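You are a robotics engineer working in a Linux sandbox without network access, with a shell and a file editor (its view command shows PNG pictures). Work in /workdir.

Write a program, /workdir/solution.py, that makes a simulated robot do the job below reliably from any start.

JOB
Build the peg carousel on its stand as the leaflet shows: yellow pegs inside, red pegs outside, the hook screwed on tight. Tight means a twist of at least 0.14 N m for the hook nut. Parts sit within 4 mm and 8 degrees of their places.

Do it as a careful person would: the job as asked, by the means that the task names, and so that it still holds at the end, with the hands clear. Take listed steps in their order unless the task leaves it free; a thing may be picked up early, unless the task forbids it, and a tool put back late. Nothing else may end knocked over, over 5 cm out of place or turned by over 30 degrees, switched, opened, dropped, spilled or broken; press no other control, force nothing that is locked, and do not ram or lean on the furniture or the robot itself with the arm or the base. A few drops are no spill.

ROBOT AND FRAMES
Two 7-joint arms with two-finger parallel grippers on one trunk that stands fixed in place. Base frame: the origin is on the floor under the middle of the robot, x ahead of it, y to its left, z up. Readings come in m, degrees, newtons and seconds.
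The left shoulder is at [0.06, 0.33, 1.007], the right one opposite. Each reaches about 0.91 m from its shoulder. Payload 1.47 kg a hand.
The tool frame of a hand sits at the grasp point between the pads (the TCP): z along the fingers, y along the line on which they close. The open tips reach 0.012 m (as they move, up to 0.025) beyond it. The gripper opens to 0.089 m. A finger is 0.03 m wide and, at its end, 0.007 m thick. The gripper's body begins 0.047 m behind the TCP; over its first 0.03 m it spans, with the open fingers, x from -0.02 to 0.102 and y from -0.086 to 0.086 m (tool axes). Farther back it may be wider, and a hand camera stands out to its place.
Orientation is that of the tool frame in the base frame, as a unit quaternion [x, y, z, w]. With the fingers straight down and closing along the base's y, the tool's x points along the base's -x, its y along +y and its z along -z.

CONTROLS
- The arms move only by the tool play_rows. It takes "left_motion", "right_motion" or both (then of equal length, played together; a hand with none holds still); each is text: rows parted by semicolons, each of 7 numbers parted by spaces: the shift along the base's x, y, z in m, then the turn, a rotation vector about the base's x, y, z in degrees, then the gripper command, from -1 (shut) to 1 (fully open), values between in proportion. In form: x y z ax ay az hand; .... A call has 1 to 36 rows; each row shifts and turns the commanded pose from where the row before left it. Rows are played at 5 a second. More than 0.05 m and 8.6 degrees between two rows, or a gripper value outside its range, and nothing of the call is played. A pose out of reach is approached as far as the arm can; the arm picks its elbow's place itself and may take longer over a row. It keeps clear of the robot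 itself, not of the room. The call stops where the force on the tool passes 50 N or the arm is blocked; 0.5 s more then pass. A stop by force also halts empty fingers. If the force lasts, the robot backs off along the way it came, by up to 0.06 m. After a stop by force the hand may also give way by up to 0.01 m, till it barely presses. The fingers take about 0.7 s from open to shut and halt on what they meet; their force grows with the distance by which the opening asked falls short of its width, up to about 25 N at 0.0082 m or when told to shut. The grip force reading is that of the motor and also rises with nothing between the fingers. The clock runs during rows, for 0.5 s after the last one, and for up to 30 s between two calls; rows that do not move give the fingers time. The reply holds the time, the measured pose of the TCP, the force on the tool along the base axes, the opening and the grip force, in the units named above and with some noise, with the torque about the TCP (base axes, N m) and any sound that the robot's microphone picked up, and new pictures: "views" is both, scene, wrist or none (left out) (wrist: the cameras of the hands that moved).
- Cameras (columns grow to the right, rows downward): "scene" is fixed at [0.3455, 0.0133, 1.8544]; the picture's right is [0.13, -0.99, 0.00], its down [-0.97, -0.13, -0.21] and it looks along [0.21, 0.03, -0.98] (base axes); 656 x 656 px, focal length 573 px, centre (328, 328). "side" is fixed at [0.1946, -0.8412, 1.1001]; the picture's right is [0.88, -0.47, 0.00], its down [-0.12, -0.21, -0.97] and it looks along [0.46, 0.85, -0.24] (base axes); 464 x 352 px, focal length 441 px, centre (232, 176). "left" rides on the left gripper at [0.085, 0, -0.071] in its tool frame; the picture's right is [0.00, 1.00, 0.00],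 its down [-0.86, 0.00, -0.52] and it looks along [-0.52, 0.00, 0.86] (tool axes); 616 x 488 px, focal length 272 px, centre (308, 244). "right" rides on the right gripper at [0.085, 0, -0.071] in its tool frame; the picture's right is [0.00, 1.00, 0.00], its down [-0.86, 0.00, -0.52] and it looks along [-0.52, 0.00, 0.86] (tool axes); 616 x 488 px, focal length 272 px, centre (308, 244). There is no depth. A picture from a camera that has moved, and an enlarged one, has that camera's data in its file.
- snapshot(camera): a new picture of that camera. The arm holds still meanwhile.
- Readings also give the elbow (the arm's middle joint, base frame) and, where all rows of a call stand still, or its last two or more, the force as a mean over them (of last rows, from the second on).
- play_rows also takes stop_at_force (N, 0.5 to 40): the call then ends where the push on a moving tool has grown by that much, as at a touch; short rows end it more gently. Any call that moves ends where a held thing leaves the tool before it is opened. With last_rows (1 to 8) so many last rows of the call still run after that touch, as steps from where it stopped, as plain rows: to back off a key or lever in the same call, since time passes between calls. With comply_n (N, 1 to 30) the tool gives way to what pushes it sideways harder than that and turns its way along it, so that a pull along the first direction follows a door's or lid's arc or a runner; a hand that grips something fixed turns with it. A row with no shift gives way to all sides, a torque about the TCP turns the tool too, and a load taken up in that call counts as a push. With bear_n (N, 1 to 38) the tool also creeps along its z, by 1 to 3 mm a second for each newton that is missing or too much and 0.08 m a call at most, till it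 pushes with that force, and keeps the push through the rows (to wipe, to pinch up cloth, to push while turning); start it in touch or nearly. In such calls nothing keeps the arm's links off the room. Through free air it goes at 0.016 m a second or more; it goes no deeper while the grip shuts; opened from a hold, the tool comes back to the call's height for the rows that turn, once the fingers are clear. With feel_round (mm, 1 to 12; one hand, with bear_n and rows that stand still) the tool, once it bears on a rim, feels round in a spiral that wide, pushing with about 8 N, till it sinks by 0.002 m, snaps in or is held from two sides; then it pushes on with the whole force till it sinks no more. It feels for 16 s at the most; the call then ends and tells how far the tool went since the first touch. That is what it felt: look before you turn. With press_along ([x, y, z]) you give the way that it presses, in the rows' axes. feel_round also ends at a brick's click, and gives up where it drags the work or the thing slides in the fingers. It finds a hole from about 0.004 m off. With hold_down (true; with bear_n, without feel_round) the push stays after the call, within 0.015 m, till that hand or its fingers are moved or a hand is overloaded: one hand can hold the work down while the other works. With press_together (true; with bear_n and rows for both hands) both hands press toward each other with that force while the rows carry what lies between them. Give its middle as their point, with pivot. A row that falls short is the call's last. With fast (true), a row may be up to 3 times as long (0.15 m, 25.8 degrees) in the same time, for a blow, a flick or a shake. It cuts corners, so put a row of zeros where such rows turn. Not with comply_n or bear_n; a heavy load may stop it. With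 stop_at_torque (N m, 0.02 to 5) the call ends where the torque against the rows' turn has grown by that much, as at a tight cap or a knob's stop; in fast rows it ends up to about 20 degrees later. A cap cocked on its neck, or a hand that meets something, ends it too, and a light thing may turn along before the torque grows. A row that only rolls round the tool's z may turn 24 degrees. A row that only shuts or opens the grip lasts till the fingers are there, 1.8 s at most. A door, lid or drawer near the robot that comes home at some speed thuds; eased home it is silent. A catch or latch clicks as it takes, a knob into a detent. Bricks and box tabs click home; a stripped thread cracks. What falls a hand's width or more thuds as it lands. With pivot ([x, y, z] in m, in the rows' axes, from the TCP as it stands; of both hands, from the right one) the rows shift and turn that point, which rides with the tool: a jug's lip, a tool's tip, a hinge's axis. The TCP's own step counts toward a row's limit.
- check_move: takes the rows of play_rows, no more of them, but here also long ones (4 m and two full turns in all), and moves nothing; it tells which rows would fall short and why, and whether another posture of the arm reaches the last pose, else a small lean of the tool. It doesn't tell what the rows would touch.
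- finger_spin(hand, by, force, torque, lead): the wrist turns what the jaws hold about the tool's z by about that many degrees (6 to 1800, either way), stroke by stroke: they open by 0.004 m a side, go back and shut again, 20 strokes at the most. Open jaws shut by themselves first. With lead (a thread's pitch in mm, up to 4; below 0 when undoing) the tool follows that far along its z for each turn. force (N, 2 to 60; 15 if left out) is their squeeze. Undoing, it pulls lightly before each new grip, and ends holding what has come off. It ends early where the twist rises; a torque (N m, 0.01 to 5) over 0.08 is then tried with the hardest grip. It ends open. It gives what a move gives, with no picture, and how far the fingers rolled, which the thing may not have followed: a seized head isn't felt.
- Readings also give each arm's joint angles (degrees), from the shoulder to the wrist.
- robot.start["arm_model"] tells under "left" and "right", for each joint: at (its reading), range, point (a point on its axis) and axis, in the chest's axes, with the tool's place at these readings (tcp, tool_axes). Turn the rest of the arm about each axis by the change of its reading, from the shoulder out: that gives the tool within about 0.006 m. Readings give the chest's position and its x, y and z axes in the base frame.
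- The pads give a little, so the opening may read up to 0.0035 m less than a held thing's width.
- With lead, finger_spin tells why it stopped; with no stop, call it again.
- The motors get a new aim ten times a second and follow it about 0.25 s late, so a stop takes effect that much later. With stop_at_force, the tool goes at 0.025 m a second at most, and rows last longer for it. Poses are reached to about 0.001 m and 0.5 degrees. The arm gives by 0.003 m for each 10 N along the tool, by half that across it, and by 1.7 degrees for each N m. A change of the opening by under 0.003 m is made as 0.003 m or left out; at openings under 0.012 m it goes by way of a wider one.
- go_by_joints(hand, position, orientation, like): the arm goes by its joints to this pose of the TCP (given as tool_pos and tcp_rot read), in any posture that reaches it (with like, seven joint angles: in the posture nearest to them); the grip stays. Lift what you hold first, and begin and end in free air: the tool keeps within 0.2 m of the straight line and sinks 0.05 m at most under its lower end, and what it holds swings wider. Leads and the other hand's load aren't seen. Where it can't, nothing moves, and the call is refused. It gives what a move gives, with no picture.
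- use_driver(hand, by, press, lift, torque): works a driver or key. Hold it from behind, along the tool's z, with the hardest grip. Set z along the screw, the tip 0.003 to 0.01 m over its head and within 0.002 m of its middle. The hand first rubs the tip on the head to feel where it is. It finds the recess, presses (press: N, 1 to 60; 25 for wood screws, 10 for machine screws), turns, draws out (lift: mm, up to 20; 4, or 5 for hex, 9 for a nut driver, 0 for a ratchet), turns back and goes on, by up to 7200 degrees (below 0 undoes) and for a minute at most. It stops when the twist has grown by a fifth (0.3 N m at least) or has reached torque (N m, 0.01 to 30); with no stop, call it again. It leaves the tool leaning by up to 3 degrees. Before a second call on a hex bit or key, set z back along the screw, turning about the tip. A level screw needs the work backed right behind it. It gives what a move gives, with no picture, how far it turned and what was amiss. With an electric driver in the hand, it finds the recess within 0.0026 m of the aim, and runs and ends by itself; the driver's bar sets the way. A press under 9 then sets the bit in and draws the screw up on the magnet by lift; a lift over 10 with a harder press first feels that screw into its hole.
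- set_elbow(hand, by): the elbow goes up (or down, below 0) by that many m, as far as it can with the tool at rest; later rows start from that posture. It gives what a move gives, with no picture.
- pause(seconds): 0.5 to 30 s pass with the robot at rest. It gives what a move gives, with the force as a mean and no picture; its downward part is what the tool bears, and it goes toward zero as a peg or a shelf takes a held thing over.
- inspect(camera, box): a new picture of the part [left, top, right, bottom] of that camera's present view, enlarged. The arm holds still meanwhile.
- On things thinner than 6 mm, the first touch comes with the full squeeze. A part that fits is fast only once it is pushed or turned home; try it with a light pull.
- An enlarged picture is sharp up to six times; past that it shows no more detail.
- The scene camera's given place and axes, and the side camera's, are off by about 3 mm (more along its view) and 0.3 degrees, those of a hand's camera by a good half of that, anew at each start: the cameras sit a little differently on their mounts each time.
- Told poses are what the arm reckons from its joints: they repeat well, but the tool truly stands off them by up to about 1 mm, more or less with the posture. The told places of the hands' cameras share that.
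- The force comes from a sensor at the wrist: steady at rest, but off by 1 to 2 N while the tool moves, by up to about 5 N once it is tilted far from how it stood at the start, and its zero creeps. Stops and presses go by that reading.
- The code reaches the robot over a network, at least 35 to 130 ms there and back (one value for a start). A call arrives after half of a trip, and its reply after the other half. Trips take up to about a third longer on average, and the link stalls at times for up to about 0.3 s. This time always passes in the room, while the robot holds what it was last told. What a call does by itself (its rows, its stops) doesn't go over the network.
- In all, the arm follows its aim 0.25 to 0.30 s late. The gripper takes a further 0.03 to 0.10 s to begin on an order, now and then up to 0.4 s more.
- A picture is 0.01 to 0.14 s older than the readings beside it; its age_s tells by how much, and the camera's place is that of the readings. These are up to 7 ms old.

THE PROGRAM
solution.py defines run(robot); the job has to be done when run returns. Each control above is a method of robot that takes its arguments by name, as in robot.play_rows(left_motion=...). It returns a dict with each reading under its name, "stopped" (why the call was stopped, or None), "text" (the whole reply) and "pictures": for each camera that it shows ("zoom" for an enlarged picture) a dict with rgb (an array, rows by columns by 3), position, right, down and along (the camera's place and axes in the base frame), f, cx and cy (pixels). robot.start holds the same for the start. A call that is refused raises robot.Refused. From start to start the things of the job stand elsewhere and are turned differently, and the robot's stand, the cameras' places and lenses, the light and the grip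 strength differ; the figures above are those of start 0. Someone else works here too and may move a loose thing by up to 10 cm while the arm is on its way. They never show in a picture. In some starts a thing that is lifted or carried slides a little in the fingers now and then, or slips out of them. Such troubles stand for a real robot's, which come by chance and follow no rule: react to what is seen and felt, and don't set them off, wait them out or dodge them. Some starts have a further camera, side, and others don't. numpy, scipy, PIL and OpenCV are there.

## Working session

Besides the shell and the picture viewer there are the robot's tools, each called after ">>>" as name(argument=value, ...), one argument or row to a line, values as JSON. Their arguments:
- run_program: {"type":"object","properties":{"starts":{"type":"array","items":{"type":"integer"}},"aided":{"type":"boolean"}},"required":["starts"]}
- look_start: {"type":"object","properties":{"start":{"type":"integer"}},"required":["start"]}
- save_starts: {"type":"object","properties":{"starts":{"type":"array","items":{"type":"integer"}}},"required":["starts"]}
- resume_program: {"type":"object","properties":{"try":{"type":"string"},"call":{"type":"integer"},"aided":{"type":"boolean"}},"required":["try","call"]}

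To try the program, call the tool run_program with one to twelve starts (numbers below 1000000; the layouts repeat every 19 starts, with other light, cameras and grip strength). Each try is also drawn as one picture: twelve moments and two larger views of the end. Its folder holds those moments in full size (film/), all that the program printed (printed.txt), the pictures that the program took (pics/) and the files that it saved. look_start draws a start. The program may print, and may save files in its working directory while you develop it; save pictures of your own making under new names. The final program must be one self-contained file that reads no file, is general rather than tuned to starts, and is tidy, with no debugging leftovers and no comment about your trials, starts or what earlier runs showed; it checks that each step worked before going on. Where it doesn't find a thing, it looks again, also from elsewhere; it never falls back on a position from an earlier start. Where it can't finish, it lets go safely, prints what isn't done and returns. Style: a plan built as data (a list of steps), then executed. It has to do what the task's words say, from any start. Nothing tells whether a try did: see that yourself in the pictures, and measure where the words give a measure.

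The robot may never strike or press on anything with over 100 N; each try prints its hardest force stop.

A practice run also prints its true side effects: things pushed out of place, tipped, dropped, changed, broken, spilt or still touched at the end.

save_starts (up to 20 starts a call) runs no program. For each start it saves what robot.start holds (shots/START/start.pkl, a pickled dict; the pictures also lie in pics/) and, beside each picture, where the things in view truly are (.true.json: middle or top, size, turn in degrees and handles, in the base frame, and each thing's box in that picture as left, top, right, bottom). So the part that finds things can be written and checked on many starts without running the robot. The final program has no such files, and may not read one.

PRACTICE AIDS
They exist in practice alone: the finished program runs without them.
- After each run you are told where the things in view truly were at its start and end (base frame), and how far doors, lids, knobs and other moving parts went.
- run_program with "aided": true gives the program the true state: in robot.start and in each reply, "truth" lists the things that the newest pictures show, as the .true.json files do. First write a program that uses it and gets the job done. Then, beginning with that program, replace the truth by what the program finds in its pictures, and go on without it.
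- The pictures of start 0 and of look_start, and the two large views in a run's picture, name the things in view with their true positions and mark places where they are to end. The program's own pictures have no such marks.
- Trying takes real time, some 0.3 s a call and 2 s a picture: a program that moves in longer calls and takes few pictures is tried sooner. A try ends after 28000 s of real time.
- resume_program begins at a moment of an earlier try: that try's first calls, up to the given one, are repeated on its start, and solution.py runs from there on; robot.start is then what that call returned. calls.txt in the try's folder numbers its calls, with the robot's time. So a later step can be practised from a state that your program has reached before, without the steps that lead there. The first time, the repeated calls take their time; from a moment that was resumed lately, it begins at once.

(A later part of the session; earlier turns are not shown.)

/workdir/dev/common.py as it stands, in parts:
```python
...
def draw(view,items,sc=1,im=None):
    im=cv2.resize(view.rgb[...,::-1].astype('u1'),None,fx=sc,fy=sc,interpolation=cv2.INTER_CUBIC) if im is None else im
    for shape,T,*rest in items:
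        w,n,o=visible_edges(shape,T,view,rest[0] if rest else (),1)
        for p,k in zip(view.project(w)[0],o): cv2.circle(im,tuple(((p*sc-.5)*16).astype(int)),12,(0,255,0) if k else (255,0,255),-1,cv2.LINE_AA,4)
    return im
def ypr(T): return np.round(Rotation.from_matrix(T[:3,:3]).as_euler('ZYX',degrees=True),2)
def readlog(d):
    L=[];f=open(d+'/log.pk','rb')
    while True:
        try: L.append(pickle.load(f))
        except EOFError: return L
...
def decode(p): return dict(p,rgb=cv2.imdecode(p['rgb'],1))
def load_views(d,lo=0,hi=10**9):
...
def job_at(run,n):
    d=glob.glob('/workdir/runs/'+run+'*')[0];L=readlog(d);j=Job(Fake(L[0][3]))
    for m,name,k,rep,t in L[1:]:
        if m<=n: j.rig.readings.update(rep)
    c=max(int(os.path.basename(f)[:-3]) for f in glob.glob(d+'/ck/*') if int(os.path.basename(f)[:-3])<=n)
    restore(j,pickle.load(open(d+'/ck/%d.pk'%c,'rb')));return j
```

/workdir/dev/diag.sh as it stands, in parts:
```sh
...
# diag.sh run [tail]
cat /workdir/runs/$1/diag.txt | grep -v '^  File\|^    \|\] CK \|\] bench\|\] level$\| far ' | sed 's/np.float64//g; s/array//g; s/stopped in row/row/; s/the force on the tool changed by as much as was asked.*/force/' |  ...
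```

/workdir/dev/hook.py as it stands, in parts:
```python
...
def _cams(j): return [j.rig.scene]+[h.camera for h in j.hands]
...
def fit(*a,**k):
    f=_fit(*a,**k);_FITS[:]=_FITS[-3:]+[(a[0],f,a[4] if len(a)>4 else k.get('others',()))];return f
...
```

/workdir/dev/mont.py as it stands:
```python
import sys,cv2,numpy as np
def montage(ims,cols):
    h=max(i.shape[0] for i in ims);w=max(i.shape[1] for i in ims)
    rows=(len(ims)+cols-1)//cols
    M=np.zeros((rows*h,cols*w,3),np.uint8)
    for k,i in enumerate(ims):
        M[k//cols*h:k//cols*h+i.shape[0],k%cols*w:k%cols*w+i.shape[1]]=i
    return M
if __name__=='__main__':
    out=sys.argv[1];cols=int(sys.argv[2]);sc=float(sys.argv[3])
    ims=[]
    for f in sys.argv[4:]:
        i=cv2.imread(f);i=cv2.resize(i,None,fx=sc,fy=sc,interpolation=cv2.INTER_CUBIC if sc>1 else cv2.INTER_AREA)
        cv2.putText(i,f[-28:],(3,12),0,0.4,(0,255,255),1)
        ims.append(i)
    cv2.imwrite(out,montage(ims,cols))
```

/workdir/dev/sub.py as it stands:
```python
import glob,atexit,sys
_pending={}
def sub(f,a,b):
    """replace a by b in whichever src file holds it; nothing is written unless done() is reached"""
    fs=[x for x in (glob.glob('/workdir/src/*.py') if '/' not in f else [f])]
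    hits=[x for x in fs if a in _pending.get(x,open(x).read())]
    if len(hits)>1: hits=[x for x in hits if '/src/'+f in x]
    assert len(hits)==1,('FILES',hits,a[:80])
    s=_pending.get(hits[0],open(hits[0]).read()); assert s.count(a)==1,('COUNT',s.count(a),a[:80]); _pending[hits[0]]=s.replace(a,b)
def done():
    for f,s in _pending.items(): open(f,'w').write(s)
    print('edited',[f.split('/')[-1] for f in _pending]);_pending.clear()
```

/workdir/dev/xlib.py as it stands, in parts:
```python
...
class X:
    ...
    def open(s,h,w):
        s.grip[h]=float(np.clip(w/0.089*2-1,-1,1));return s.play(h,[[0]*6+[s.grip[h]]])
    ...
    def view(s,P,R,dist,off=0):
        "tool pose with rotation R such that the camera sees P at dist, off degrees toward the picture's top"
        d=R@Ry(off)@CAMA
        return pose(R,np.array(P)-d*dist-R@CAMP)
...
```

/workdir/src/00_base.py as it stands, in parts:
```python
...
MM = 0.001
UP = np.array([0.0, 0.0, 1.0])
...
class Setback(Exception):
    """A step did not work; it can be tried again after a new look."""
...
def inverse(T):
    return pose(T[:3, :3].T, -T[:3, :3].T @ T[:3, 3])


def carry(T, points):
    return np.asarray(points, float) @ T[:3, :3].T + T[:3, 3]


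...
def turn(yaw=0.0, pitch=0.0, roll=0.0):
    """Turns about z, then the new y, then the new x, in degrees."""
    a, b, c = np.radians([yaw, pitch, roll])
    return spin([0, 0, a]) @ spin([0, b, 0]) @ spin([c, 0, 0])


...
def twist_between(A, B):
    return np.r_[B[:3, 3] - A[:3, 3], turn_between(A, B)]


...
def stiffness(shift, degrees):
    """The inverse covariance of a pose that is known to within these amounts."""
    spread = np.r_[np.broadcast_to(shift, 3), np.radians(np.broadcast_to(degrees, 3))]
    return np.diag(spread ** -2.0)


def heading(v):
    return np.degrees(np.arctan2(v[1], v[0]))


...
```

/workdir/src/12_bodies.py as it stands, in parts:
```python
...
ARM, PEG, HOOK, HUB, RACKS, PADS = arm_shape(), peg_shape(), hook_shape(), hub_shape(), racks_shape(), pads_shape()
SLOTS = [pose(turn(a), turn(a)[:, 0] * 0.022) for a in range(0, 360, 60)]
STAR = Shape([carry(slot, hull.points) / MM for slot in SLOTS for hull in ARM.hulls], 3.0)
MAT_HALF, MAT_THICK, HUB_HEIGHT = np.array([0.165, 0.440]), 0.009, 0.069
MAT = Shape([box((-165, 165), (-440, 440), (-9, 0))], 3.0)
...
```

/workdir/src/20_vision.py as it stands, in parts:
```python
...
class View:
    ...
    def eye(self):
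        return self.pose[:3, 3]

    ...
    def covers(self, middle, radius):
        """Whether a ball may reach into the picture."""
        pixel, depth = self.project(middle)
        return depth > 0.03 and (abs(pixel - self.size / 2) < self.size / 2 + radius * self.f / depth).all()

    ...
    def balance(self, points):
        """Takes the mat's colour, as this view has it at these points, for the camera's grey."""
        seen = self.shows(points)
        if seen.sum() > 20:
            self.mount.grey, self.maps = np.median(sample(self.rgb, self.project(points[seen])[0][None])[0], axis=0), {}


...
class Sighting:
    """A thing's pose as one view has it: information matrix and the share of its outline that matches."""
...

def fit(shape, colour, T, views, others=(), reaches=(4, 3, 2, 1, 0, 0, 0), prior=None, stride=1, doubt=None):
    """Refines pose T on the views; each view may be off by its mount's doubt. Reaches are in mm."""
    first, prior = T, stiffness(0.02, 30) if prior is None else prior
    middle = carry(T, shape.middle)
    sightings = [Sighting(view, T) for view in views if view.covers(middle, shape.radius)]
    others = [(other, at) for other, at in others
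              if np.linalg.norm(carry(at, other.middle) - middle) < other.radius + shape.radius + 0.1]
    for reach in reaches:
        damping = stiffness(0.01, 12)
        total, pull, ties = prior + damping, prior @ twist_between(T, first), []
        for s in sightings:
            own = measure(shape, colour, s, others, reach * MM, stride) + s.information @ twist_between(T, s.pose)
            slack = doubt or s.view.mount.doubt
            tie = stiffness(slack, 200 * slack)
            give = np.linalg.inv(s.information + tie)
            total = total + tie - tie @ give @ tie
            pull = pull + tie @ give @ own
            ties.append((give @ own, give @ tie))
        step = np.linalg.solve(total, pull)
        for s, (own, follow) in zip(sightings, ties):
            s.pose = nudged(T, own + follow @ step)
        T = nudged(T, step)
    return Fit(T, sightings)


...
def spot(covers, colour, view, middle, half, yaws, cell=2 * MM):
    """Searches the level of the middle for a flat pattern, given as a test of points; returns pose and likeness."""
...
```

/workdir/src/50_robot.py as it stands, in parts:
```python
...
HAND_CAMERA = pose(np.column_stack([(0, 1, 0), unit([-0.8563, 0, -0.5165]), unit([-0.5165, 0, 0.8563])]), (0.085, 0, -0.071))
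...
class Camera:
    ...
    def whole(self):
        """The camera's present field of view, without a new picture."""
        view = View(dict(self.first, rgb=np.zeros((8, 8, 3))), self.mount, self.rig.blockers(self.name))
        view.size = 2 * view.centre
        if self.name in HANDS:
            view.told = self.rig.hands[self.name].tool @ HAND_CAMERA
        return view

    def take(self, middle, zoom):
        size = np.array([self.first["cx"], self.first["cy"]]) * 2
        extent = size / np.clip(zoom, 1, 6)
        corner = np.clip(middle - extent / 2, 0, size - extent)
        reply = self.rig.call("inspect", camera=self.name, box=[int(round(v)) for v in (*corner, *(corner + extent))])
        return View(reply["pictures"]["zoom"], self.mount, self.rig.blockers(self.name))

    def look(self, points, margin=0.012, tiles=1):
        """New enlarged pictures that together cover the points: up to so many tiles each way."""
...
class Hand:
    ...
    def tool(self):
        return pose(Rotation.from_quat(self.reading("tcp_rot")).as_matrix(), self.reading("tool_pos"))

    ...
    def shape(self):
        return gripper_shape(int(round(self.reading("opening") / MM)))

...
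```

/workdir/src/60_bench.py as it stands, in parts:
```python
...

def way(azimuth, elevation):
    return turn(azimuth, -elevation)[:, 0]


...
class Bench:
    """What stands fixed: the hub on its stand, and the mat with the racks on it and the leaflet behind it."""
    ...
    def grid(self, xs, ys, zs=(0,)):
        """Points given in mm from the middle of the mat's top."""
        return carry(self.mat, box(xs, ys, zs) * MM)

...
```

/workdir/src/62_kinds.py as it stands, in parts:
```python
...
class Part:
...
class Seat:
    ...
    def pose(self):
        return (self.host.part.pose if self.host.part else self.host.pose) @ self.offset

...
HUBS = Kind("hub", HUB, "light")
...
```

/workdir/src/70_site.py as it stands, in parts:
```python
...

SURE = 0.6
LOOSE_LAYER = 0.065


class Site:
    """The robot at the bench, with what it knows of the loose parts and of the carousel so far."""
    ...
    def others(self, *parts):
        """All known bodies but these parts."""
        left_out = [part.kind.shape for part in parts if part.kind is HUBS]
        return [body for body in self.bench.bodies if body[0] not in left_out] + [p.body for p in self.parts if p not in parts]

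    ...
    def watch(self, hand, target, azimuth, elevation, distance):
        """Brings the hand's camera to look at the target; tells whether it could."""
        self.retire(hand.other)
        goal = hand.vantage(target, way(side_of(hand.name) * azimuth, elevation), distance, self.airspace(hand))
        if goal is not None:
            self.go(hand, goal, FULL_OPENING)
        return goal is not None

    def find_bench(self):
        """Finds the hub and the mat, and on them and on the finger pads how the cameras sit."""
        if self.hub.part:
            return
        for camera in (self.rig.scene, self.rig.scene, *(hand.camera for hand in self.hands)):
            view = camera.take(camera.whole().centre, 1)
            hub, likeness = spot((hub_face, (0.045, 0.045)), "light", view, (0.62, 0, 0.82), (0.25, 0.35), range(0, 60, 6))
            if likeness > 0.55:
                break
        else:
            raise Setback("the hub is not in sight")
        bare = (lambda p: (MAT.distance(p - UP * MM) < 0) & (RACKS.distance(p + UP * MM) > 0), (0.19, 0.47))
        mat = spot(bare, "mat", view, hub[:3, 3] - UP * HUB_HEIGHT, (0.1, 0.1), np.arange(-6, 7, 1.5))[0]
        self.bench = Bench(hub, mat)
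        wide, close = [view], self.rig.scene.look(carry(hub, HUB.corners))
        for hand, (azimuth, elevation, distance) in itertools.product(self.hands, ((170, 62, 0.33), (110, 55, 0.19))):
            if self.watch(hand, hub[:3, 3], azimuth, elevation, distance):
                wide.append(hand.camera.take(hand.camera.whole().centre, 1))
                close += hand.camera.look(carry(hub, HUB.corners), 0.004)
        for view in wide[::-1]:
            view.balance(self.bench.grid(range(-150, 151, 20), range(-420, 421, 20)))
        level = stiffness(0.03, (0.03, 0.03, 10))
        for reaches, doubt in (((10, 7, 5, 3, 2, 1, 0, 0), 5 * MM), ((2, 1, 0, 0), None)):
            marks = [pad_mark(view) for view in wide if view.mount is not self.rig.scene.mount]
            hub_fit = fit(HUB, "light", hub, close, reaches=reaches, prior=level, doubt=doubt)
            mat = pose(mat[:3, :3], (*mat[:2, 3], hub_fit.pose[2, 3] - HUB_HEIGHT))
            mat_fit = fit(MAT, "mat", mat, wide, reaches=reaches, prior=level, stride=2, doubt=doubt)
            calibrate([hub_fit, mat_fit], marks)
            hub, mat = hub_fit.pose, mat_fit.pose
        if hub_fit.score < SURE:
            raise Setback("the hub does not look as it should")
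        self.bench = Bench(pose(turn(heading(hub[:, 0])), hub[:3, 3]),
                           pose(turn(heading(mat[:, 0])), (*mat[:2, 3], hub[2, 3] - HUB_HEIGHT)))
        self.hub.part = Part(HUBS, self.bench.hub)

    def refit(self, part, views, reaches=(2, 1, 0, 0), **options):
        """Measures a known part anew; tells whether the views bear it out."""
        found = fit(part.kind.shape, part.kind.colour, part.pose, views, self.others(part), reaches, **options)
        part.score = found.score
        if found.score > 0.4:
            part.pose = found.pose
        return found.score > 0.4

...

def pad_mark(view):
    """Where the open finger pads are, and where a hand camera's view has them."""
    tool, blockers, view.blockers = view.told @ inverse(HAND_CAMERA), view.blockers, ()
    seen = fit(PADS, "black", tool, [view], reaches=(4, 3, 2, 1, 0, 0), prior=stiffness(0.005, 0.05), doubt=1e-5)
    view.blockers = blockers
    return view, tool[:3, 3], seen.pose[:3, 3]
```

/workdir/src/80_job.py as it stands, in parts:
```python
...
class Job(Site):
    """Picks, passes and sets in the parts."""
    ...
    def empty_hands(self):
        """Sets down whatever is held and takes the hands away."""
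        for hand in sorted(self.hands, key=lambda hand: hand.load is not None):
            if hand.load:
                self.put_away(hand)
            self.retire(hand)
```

View /workdir/dev/m1.png

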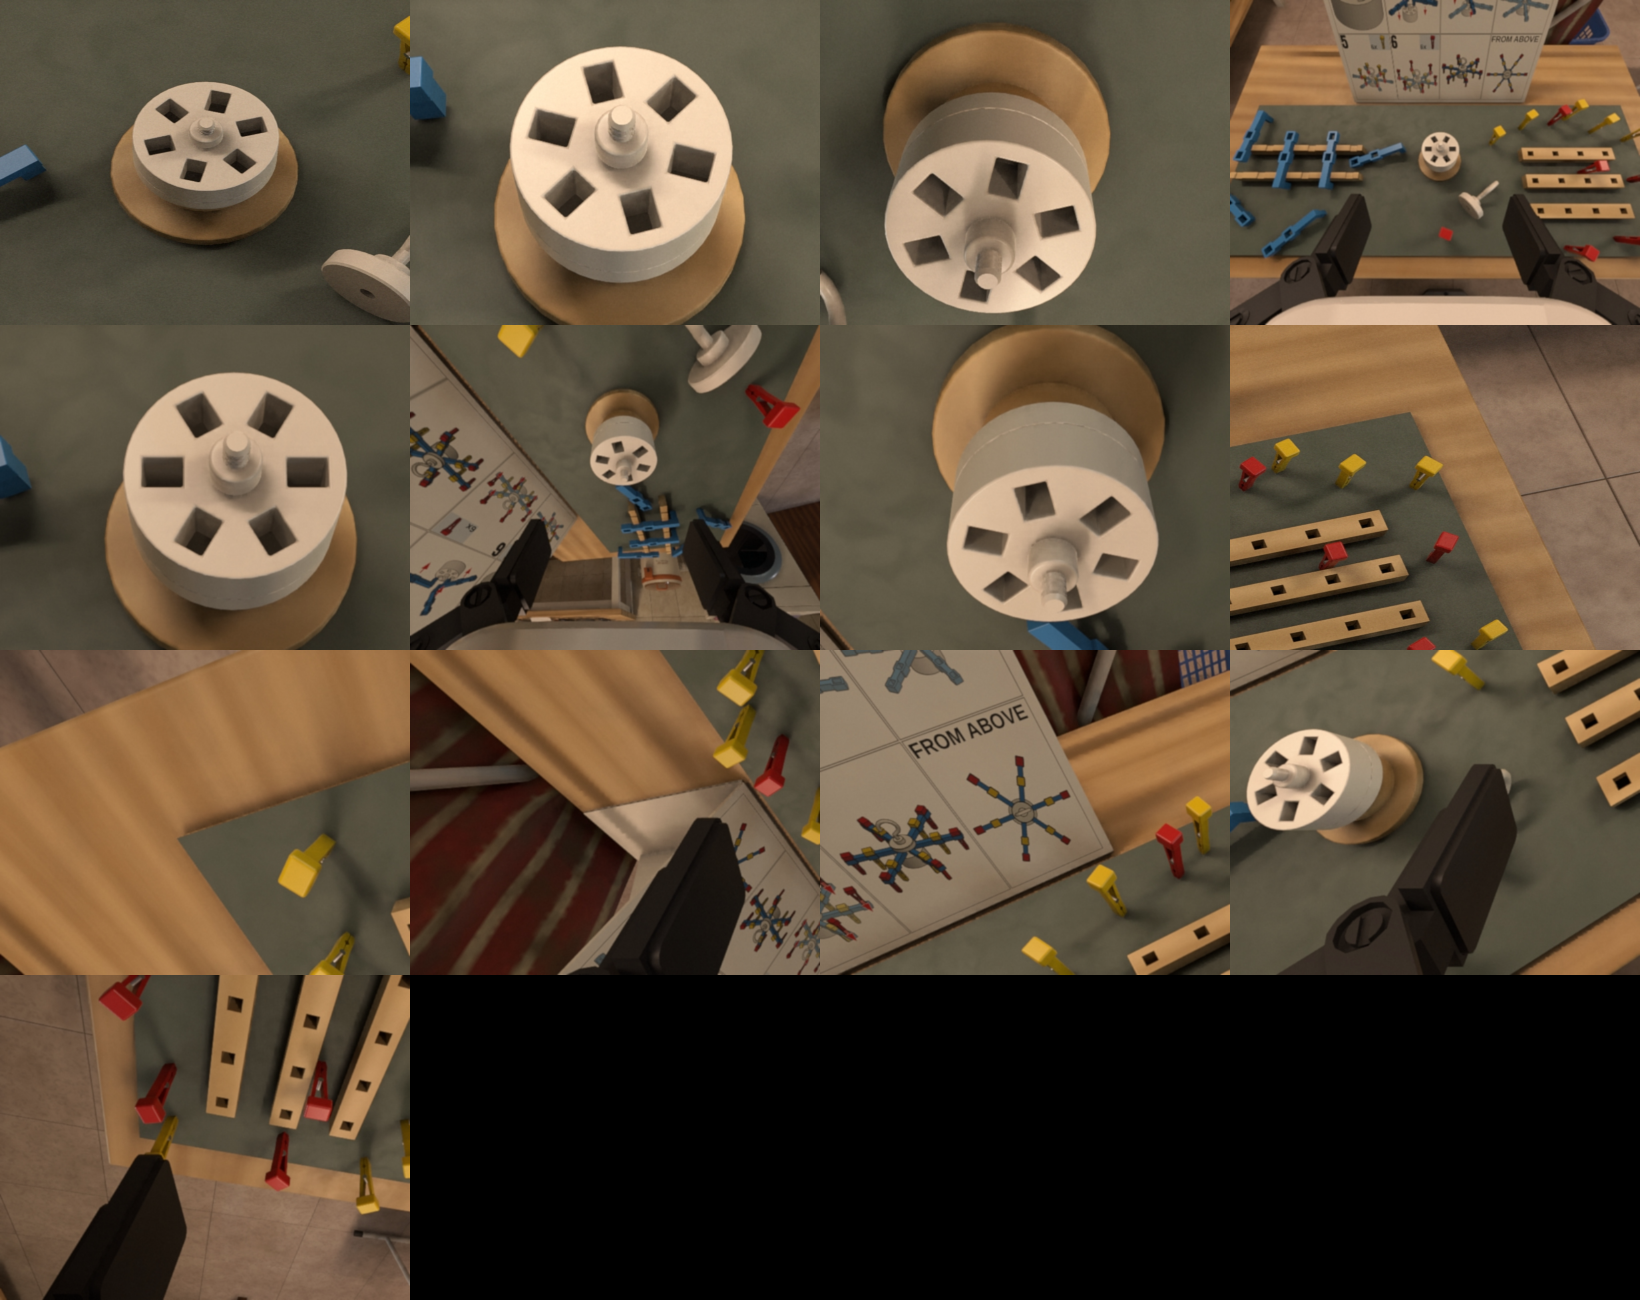

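```bash
cd /workdir && cat >> dev/common.py <<'E'
class Replay:
    """returns the logged replies in order, whatever is asked"""
    class Refused(Exception): pass
    def __init__(s,run,first=1):
        s.L=readlog(glob.glob('/workdir/runs/'+run)[0]);s.start=s.L[0][3];s.k=first
    def __getattr__(s,name):
        def f(**k):
            while s.L[s.k][1]!=name and name in('inspect',) or name=='inspect' and s.L[s.k][2]['camera']!=k['camera']: s.k+=1
            if s.L[s.k][1]!=name: return {'stopped':None}
            rep=dict(s.L[s.k][3]);s.k+=1
            if 'pictures' in rep: rep['pictures']={c:decode(p) for c,p in rep['pictures'].items()}
            return rep
        return f
def log(*a): pass
def shot(*a): pass
_FITS=[]
def mm(T): return (twist_between(np.eye(4),T)*[1e3,1e3,1e3,57.3,57.3,57.3]).round(2)
E
cat > dev/t5.py <<'E'
exec(open('dev/common.py').read())
_c=calibrate;ims=[]
def calibrate(fits,marks):
    for f in fits:
        print('fit',f.pose[:3,3],ypr(f.pose))
        for s in f.sightings: print('   ',s.view.size,round(s.view.f),s.matched,s.expected,(twist_between(f.pose,s.pose)*[1e3,1e3,1e3,57.3,57.3,57.3]).round(2))
    for v,a,b in marks: print('mark',((b-a)*1e3).round(2))
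    ims[:]=[cv2.resize(draw(s.view,[(sh,s.pose)]),(540,430)) for sh,f in zip((HUB,MAT),fits) for s in f.sightings]
    _c(fits,marks);print([mm(c.mount.offset) for c in _cams(j)])
j=Job(Replay(sys.argv[1]));j.empty_hands();j.find_bench()
cv2.imwrite('dev/m1.png',montage(ims,3)[:,:])
E
python dev/t5.py 034_start5
```

```text
fit [0.6857 0.0453 0.817 ] [30.07  0.    0.  ]
    [656 656] 5356 215 215 [ 3.35  1.89  2.25  0.2  -0.17 -0.01]
    [616 488] 1616 215 217 [-4.63 -1.1  -2.29  0.15  0.34  0.04]
    [616 488] 908 226 226 [-5.73 -5.24 -1.84 -0.04  0.2  -0.16]
    [616 488] 1624 26 231 [ 6.66  3.61 -0.01 -0.05  0.16  0.02]
    [616 488] 861 43 233 [ 0.26  0.78  1.78 -0.02  0.04  0.11]
fit [0.6621 0.0443 0.7485] [0.15 0.   0.  ]
    [656 656] 898 370 406 [ 6.41  3.72  5.38  0.21  0.33 -0.1 ]
    [616 488] 272 200 270 [-1.64 -0.07 -2.39  0.31  0.16 -0.05]
    [616 488] 272 161 213 [-2.57 -3.55 -2.71  0.04  0.08 -0.25]
    [616 488] 272 29 275 [ 0.21 -0.02 -0.18 -0.26 -0.18  0.31]
    [616 488] 272 174 215 [-2.57 -0.19 -0.06  0.    0.31  0.09]
mark [ 0.53  1.34 -2.31]
mark [-0.71 -1.48 -1.97]
mark [-0.08 -1.28 -3.37]
mark [-0.47  3.19 -1.33]
[array([ 0.15, -0.67,  1.92, -0.25,  0.18, -0.04]), array([ 1.56,  0.79, -3.04,  0.34, -0.09, -0.01]), array([-1.01, -2.15, -2.43, -0.8 ,  0.31,  0.42])]
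fit [0.681  0.0433 0.8184] [30.08  0.06  0.71]
    [656 656] 5356 216 216 [ 0.89  0.7   0.06 -0.05  0.    0.01]
    [616 488] 1616 216 218 [ 0.33 -0.21  0.1  -0.02 -0.02  0.04]
    [616 488] 908 226 226 [-0.38 -0.27 -0.47 -0.01 -0.01 -0.06]
    [616 488] 1624 20 217 [ 0.01  0.01  0.03 -0.   -0.    0.  ]
    [616 488] 861 44 226 [-0.16  0.32  0.32  0.   -0.    0.01]
fit [0.6604 0.0423 0.7495] [0.   0.55 0.34]
    [656 656] 898 368 406 [ 1.39  1.95  0.93 -0.14  0.01  0.06]
    [616 488] 272 190 265 [ 1.13 -0.26  0.84  0.08 -0.1   0.11]
    [616 488] 272 161 213 [ 0.05  0.18 -1.4   0.04 -0.03 -0.13]
    [616 488] 272 14 278 [-0.62 -0.2   0.    0.11  0.    0.05]
    [616 488] 272 88 215 [-0.86 -0.16  0.36  0.05  0.07 -0.05]
mark [-0.04 -0.24  0.35]
mark [0.15 0.57 0.24]
mark [-0.58 -0.55  0.13]
mark [-0.55  0.33  0.39]
[array([ 0.85,  1.06,  3.12, -0.21,  0.21, -0.09]), array([ 1.12,  0.61, -2.61,  0.18,  0.02, -0.08]), array([-1.73, -2.22, -2.22, -0.67,  0.37,  0.18])]
```

```bash
cd /workdir && cat src/10_shapes.py
```

```text
# ---------------------------------------------------------------- shapes

class Shape:
    """A union of convex pieces, each given by the points (in mm) that span it."""

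    def __init__(self, pieces, spacing=2.0):
        self.hulls = [ConvexHull(np.asarray(points, float) * MM) for points in pieces]
        self.spacing = spacing * MM
        planes = [np.unique(hull.equations.round(7), axis=0) for hull in self.hulls]
        self.rows = [slice(*ends) for ends in itertools.pairwise(np.cumsum([0] + [len(p) for p in planes]))]
        self.planes = np.vstack(planes).astype(np.float32)
        self.corners = np.vstack([hull.points[hull.vertices] for hull in self.hulls])
        self.middle = (self.corners.min(0) + self.corners.max(0)) / 2
        self.radius = np.linalg.norm(self.corners - self.middle, axis=1).max()

    def distance(self, points):
        """How far each point is outside at the least; negative inside."""
        heights = self.planes[:, :3] @ points.T.astype(np.float32) + self.planes[:, 3:]
        return np.min([heights[rows].max(0) for rows in self.rows], axis=0)

    def first_hit(self, eye, points):
        """Where the ray from the eye through each point (at 1) enters the shape; inf if it misses."""
        rays = points - eye
        hit = np.full(len(points), np.inf)
        middle = self.middle - eye
        near = np.flatnonzero((rays @ middle) ** 2 > (middle @ middle - self.radius ** 2) * dot(rays, rays))
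        if len(near):
            slope = self.planes[:, :3] @ rays[near].T.astype(np.float32)
            slope[slope == 0] = 1e-12
            at = -(self.planes[:, :3] @ eye.astype(np.float32) + self.planes[:, 3])[:, None] / slope
            enter, leave = np.where(slope < 0, at, 0), np.where(slope > 0, at, np.inf)
            enter, leave = np.array([(enter[rows].max(0), leave[rows].min(0)) for rows in self.rows]).transpose(1, 0, 2)
            hit[near] = np.where(enter < leave, enter, np.inf).min(0)
        return hit

    @cached_property
    def edges(self):
        """Samples along the outer edges: point, direction and the normals of both faces."""
        samples = []
        for hull in self.hulls:
            for face, neighbours in enumerate(hull.neighbors):
                for corner, other in enumerate(neighbours):
                    one, two = hull.equations[face, :3], hull.equations[other, :3]
                    if other < face or one @ two > 0.9999:
                        continue
                    a, b = hull.points[np.delete(hull.simplices[face], corner)]
                    count = int(np.linalg.norm(b - a) / self.spacing + 0.63)
                    samples += [(a + (b - a) * (k + 0.5) / count, unit(b - a), one, two) for k in range(count)]
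        point, along, one, two = np.array(samples).transpose(1, 0, 2)
        free = np.ones(len(point), bool)
        for face, other in ((one, two), (two, one)):
            inward = face * (face * other).sum(1, keepdims=True) - other
            inward /= np.linalg.norm(inward, axis=1, keepdims=True)
            free &= self.distance(point + 0.05 * MM * face + 0.1 * MM * inward) > 0
        return point[free], along[free], one[free], two[free]

    @cached_property
    def cloud(self):
        """Points that cover the surface, about one and a half spacings apart."""
        points = []
        for hull in self.hulls:
            for a, b, c in hull.points[hull.simplices]:
                n = int(max(map(np.linalg.norm, (b - a, c - a, c - b))) / self.spacing) + 1
                i, j = np.triu_indices(n + 1)
                points.append(a + np.outer(i, b - a) / n + np.outer(j - i, c - a) / n)
        points = np.vstack(points)
        points = points[self.distance(points) > -0.05 * MM]
        outermost = np.argsort(-np.linalg.norm(points - self.middle, axis=1))
        return thinned(points[outermost], 1.5 * self.spacing)


def thinned(points, cell):
    return points[np.unique(np.floor(points / cell + 0.5), axis=0, return_index=True)[1]]


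def box(xs, ys, zs):
    return np.array(list(itertools.product(xs, ys, zs)), float)


def circle(radius, sides, start=0.0, end=360.0):
    angles = np.radians(np.linspace(start, end, sides + 1))
    return radius * np.c_[np.cos(angles), np.sin(angles)]


def ball(radius, step):
    return radius * np.array([turn(a, b)[:, 0] for a in range(0, 360, step) for b in range(-90, 91, step)])


def prism(outline, zs):
    return np.array([(x, y, z) for x, y in outline for z in zs], float)


def lathe(profile, sides=32):
    return np.vstack([prism(circle(radius, sides)[:-1], [z]) for radius, z in profile])


def arm_shape(bar=6.0, high=12.0, back=7.0, inner=54.0, outer=100.0, hole=(7.9, 5.8), frame=(11.5, 9.5),
              tenon=(6.0, 4.5, 20.0), lead=(1.5, 1.5, 3.0)):
    """Origin where the tenon meets the bar; x along the bar, z up."""
    pieces = [box((-back, inner - hole[0]), (-bar, bar), (0, high)),
              box((inner + hole[0], outer - hole[0]), (-bar, bar), (0, high)),
              np.vstack([box((-tenon[0], tenon[0]), (-tenon[1], tenon[1]), (lead[2] - tenon[2], 1)),
                         box((lead[0] - tenon[0], tenon[0] - lead[0]), (lead[1] - tenon[1], tenon[1] - lead[1]), [-tenon[2]])])]
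    corner = np.array(frame) - 2 + circle(2, 2, 0, 90)
    rim = np.vstack([corner * sign for sign in itertools.product((1, -1), repeat=2)])
    for middle, axis, sign in itertools.product((inner, outer), (0, 1), (1, -1)):
        wall = rim.copy()
        wall[:, axis] = sign * np.maximum(rim[:, axis], hole[axis])
        pieces.append(prism(wall + (middle, 0), (0, high)))
    return Shape(pieces)


def peg_shape(head=(10.0, 8.0, 11.0), radius=2.0, half=4.5, top=7.35, waist=(5.0, 30.0), toe=(5.0, 44.0),
              tip=(3.4, 50.0)):
    """Origin under the head's middle; x along the head's long side, z up."""
    core = box((radius - head[0], head[0] - radius), (radius - head[1], head[1] - radius), (radius, head[2] - radius))
    sections = [box((-w, w), (-half, half), [-z]) for w, z in ((top, -1), waist, toe, tip)]
    return Shape([(core[:, None] + ball(radius, 30)).reshape(-1, 3), np.vstack(sections[:2]), np.vstack(sections[1:])], 1.5)


def hook_shape(disc=(27.0, 12.0), boss=(11.0, 22.0), wire=4.0, stem=35.0, ring=(0.0, 57.0, 19.0), span=(-60.0, 190.5), bevel=1.2):
    """Origin under the disc's middle; z along the stem, x toward the ring's closed side."""
    arc = circle(ring[2], 12, *span) + ring[:2]
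    path = np.vstack([(0, boss[1] - 1), (0, stem), arc])
    steps = np.diff(path, axis=0)
    steps /= np.linalg.norm(steps, axis=1, keepdims=True)
    ways = np.vstack([steps[:1], steps[1:] + steps[:-1], steps[-1:]])
    hoops = [[(x - u * way[1], v, z + u * way[0]) for u, v in circle(wire, 12)[:-1]]
             for (x, z), way in zip(path, map(unit, ways))]
    return Shape([lathe([(disc[0] - bevel, 0), (disc[0], bevel), (disc[0], disc[1] - bevel), (disc[0] - bevel, disc[1])]),
                  lathe([(boss[0], disc[1] - 1), (boss[0], boss[1] - 1), (boss[0] - 1, boss[1])], 16),
                  *[a + b for a, b in zip(hoops, hoops[1:])]], 2.0)


def hub_shape(radius=34.0, at=22.0, slot=(6.4, 4.9), boss=(8.0, 12.0), stud=(4.0, 23.0), deep=69.0):
    """Origin in the middle of the top face; x toward a slot. Its edges are the rims of that face."""
    shape = Shape([lathe([(radius, -35), (radius, 0)], 48), lathe([(boss[0], -1), boss], 16),
                   lathe([(stud[0], 0), stud], 12), lathe([(26, -deep), (26, -30)], 16),
                   lathe([(44, -deep), (44, 9 - deep)], 24)])
    samples = [(radius * turn(a)[:, 0], turn(a)[:, 1], UP, turn(a)[:, 0]) for a in range(0, 360, 3)]
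    for place, side, share in itertools.product(range(0, 360, 60), range(4), np.linspace(-0.75, 0.75, 6)):
        out, along = turn(place + 90 * side).T[:2]
        point = at * turn(place)[:, 0] + slot[side % 2] * out + share * slot[1 - side % 2] * along
        samples.append((point, along, UP, -out))
    point, *directions = np.array(samples).transpose(1, 0, 2)
    shape.edges = (point * MM, *directions)
    return shape
```

View /workdir/dev/m1.png

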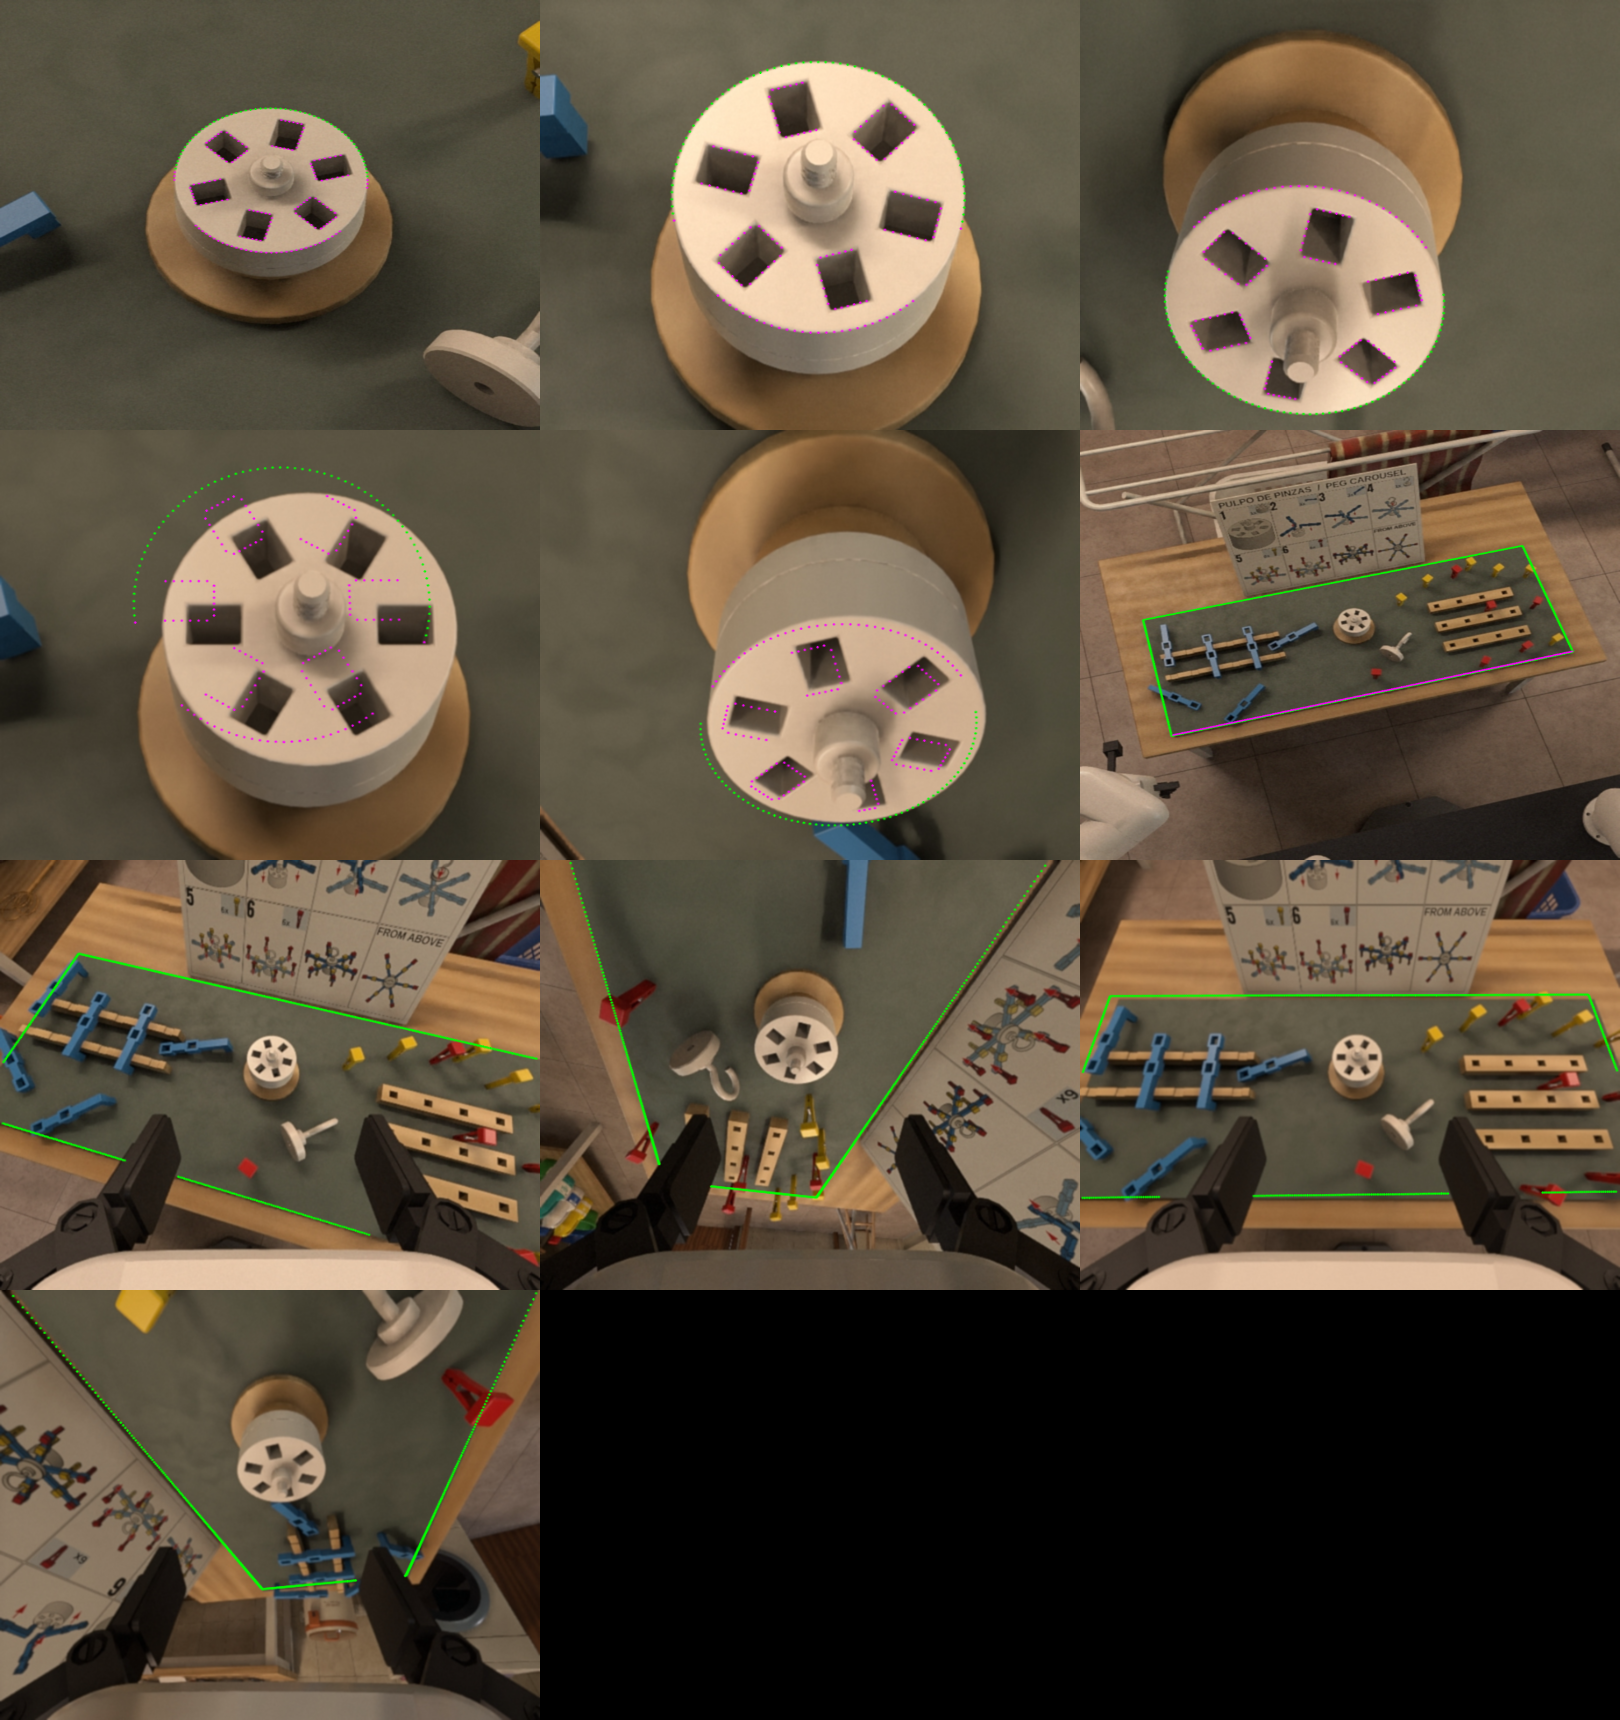

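```bash
cd /workdir && python - <<'E'
exec(open('dev/sub.py').read())
sub('20','''prior=None, stride=1, doubt=None):
    """Refines pose T on the views; each view may be off by its mount's doubt. Reaches are in mm."""
    first, prior = T, stiffness(0.02, 30) if prior is None else prior
    middle = carry(T, shape.middle)
    sightings = [Sighting(view, T) for view in views if view.covers(middle, shape.radius)]''','''prior=None, stride=1, doubt=None, guess=None):
    """Refines pose T on the views; each may be off by its mount's doubt and begin at its own guess. Reaches are in mm."""
    first, prior = T, stiffness(0.02, 30) if prior is None else prior
    middle = carry(T, shape.middle)
    sightings = [Sighting(view, guess(view) if guess else T) for view in views if view.covers(middle, shape.radius)]''')
s=open('src/70_site.py').read()
a=s.index('    def find_bench(self):');b=s.index('    def refit(')
sub('70',s[a:b],'''    def find_bench(self):
        """Finds the hub and the mat, and on them and on the finger pads how the cameras sit."""
        if self.hub.part:
            return
        cameras = [self.rig.scene, *(hand.camera for hand in self.hands)]
        for camera in cameras:
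            camera.mount.offset = np.eye(4)
        for camera in cameras[:1] + cameras:
            view = camera.take(camera.whole().centre, 1)
            hub, likeness = spot(HUB_FACE, "light", view, (0.62, 0, 0.82), (0.25, 0.35), range(0, 60, 6))
            if likeness > 0.55:
                break
        else:
            raise Setback("the hub is not in sight")
        mat = spot(BARE_MAT, "mat", view, hub[:3, 3] - UP * HUB_HEIGHT, (0.1, 0.1), np.arange(-6, 7, 1.5))[0]
        self.bench = Bench(hub, mat)
        wide, close = [view], self.rig.scene.look(carry(hub, HUB.corners))
        for hand, (azimuth, elevation, distance) in itertools.product(self.hands, ((170, 62, 0.33), (110, 55, 0.19))):
            if self.watch(hand, hub[:3, 3], azimuth - 15 * (self.setbacks % 3), elevation, distance):
                wide.append(hand.camera.take(hand.camera.whole().centre, 1))
                close += hand.camera.look(carry(hub, HUB.corners), 0.004)
        for view in wide[::-1]:
            view.balance(self.bench.grid(range(-150, 151, 20), range(-420, 421, 20)))
        self.bench = measured_bench(self.bench, close, wide, [view for view in wide if view.mount is not cameras[0].mount])
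        self.hub.part = Part(HUBS, self.bench.hub)

''')
a=s.index('\n\ndef pad_mark');
sub('70',s[a:],'')
sub('12','''SLOTS = [''','''HUB_FACE = hub_face, (0.045, 0.045)
BARE_MAT = lambda points: (MAT.distance(points - UP * MM) < 0) & (RACKS.distance(points + UP * MM) > 0), (0.19, 0.47)
SLOTS = [''')
done()
open('src/60_bench.py','a').write('''

def pad_mark(view):
    """Where the open finger pads are, and where a hand camera's view has them."""
    tool, blockers, view.blockers = view.told @ inverse(HAND_CAMERA), view.blockers, ()
    seen = fit(PADS, "black", tool, [view], reaches=(4, 3, 2, 1, 0, 0), prior=stiffness(0.005, 0.05), doubt=1e-5)
    view.blockers = blockers
    return view, tool[:3, 3], seen.pose[:3, 3]


def measured_bench(rough, hub_views, mat_views, pad_views):
    """The bench as all the views have it, once the cameras' mounts are made to agree on it."""
    level, hub, mat = stiffness(0.03, (0.03, 0.03, 10)), rough.hub, rough.mat

    def own_guess(view):
        return spot(HUB_FACE, "light", view, hub[:3, 3], (0.025, 0.025), heading(hub[:, 0]) + np.arange(-4, 5, 2), MM)[0]

    hub_fit = fit(HUB, "light", hub, hub_views, (), (3, 2, 1, 0, 0), level, doubt=8 * MM, guess=own_guess)
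    hub_fit.sightings = [s for s in hub_fit.sightings if s.matched > SURE * s.expected]
    if len({s.view.mount for s in hub_fit.sightings}) < 3:
        raise Setback("the cameras do not agree on the hub")
    calibrate([hub_fit], map(pad_mark, pad_views))
    for reaches, doubt in (((14, 10, 7, 5, 3, 2, 1, 0, 0), 4 * MM), ((2, 1, 0, 0), None)):
        hub_fit = fit(HUB, "light", hub_fit.pose, [s.view for s in hub_fit.sightings], (), (2, 1, 0, 0), level, doubt=doubt)
        mat = pose(mat[:3, :3], (*mat[:2, 3], hub_fit.pose[2, 3] - HUB_HEIGHT))
        mat_fit = fit(MAT, "mat", mat, mat_views, (), reaches, level, stride=2, doubt=doubt)
        mat_fit.sightings = [s for s in mat_fit.sightings if s.matched > 0.4 * s.expected]
        calibrate([hub_fit, mat_fit], map(pad_mark, pad_views))
        hub, mat = hub_fit.pose, mat_fit.pose
    if min(hub_fit.score, mat_fit.score) < SURE:
        raise Setback("the hub and the mat do not look as they should")
    return Bench(pose(turn(heading(hub[:, 0])), hub[:3, 3]), pose(turn(heading(mat[:, 0])), (*mat[:2, 3], hub[2, 3] - HUB_HEIGHT)))
''')
sub('70','SURE = 0.6\n','');sub('60','\ndef way(','\nSURE = 0.6\n\n\ndef way(');done()
E
cat > dev/t5.py <<'E'
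exec(open('dev/common.py').read())
_c=calibrate
def calibrate(fits,marks):
    marks=list(marks);_c(fits,marks)
    print('  ',[['%d/%d'%(s.matched,s.expected) for s in f.sightings] for f in fits],[round(np.linalg.norm(b-a)*1e3,1) for v,a,b in marks])
for r in sys.argv[1:]:
    j=Job(Replay(r));j.empty_hands();j.find_bench();print(r,j.bench.hub[:3,3],ypr(j.bench.hub)[0],(j.bench.mat-j.bench.hub)[:3,3]);print('  ',*[mm(c.mount.offset) for c in _cams(j)])
E
python dev/t5.py 034_start5 034_start4 034_start3 034_start1 009_start0 2>&1 | sed 's/np.float64//g'
```

```text
edited ['20_vision.py', '70_site.py', '12_bodies.py']
edited ['70_site.py', '60_bench.py']
   [['215/215', '215/217', '226/226', '217/217', '226/226']] [(2.7), (2.6), (3.6), (3.5)]
   [['215/215', '216/218', '226/226', '217/217', '226/226'], ['368/406', '195/265', '161/214', '169/280', '172/216']] [(0.2), (0.1), (0.4), (0.4)]
   [['216/216', '215/217', '226/226', '217/217', '227/227'], ['364/406', '194/266', '162/213', '175/279', '170/216']] [(0.2), (0.1), (0.3), (0.4)]
034_start5 [0.6803 0.0411 0.8173] 30.09 [-0.02   -0.0001 -0.069 ]
   [ 1.37  1.88  3.05 -0.19  0.26 -0.06] [ 0.52  0.37 -2.41 -0.    0.22 -0.09] [-0.83 -0.69 -3.09  0.19 -0.28 -0.11]
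   [['202/202', '219/219', '227/227', '230/230', '226/226']] [(4.4), (3.8), (3.7), (3.5)]
   [['203/203', '219/219', '227/227', '231/231', '226/226'], ['384/406', '229/267', '178/215', '244/297', '176/213']] [(2.4), (2.2), (0.2), (0.1)]
   [['204/204', '219/219', '227/227', '230/230', '226/226'], ['382/406', '226/261', '175/216', '244/296', '178/213']] [(0.3), (0.4), (0.3), (0.3)]
034_start4 [0.6798 0.0396 0.8175] 29.94 [-0.0201 -0.     -0.069 ]
   [-0.22  2.28  1.55 -0.02 -0.01  0.01] [ 1.01 -0.39 -6.41  0.16  0.01 -0.04] [ 0.88 -1.93 -3.19 -0.08 -0.02  0.06]
   [['214/214', '231/231', '220/220', '232/232', '221/221']] [(3.8), (4.0), (3.1), (2.9)]
   [['214/214', '231/231', '220/220', '232/232', '221/221'], ['343/402', '249/273', '168/210', '254/287', '150/206']] [(0.1), (0.2), (0.2), (0.2)]
   [['214/214', '231/231', '220/220', '231/231', '221/221'], ['336/402', '249/272', '171/210', '255/286', '154/206']] [(0.1), (0.2), (0.3), (0.2)]
034_start3 [0.5799 0.0401 0.8178] 29.91 [-0.0203 -0.0002 -0.069 ]
   [-0.21 -0.58  1.74  0.08 -0.02  0.33] [-1.93  2.27  2.43  0.12 -0.06  0.12] [-0.99 -0.34  2.69 -0.2  -0.08 -0.01]
   [['228/228', '220/220', '227/227', '230/230', '227/227']] [(0.9), (1.0), (2.0), (2.1)]
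   [['227/227', '220/220', '227/227', '231/231', '227/227'], ['381/406', '228/271', '161/212', '246/290', '152/207']] [(0.2), (0.5), (0.3), (0.5)]
   [['227/227', '220/220', '227/227', '230/231', '220/227'], ['381/406', '225/270', '162/212', '244/289', '154/207']] [(0.2), (0.5), (0.4), (0.5)]
034_start1 [0.6792 0.0389 0.8191] 29.99 [-0.0199 -0.0007 -0.069 ]
   [-0.5   0.79 -4.12 -0.09  0.22  0.03] [-0.15  0.56  0.09  0.15 -0.26 -0.06] [ 0.88 -0.44  1.35 -0.16  0.31  0.23]
   [['194/194', '230/230', '225/226', '230/230', '227/227']] [(1.7), (1.6), (1.8), (1.8)]
   [['194/194', '229/230', '225/226', '230/230', '227/227'], ['342/406', '236/274', '174/209', '208/281', '154/213']] [(0.3), (0.4), (0.3), (0.1)]
   [['194/194', '230/230', '225/226', '228/228', '227/227'], ['343/406', '236/274', '175/208', '204/281', '154/213']] [(0.2), (0.2), (0.3), (0.1)]
009_start0 [ 0.6803 -0.0098  0.8175] 30.0 [-0.0198 -0.0001 -0.069 ]
   [-1.2   2.11  4.25 -0.1  -0.1   0.01] [0.94 1.05 0.65 0.16 0.28 0.04] [ 0.84 -0.9   1.27  0.04 -0.1   0.  ]
```

```bash
cd /workdir && sed -i 's/reaches=(4, 3, 2, 1, 0, 0), prior=stiffness(0.005, 0.05), doubt=1e-5/reaches=(5, 4, 3, 2, 2, 1, 0, 0), prior=stiffness(0.01, 0.05), doubt=1e-5/' src/60_bench.py && python dev/t5.py 034_start4 | sed 's/np.float64//g' && cat > dev/t6.py <<'E'
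exec(open('dev/common.py').read())
run=sys.argv[1];ims=[]
rig,V=load_views('runs/'+run)
for n in map(int,sys.argv[2:]):
    j=job_at(run,n);v=[v for v in V if v.n<=n][-1];v.mount=(j.rig.scene if v.cam=='scene' else j.rig.hands[v.cam].camera).mount
    im=draw(v,[(*p.body,j.others(p)) for p in j.parts+[j.hub.part] if v.covers(p.middle,p.kind.shape.radius)])
    cv2.putText(im,'%d %s'%(v.n,v.cam),(5,18),0,.6,(255,255,255),2);ims.append(im)
cv2.imwrite('dev/m1.png',montage(ims,3))
E
python dev/t6.py 034_start4 542 546 819 855 222 223
```

```text
   [['202/202', '219/219', '227/227', '230/230', '226/226']] [(6.6), (6.4), (3.8), (3.5)]
   [['202/202', '220/220', '227/227', '230/230', '226/226'], ['384/406', '226/263', '177/215', '247/297', '176/213']] [(0.2), (0.3), (0.2), (0.2)]
   [['204/204', '220/220', '227/227', '230/230', '226/226'], ['382/406', '226/261', '177/216', '245/296', '178/213']] [(0.3), (0.3), (0.3), (0.3)]
034_start4 [0.6798 0.0396 0.8175] 29.94 [-0.0201 -0.     -0.069 ]
   [-0.23  2.29  1.55 -0.02 -0.01  0.01] [ 1.01 -0.38 -6.41  0.16  0.01 -0.04] [ 0.88 -1.93 -3.19 -0.08 -0.02  0.06]
```

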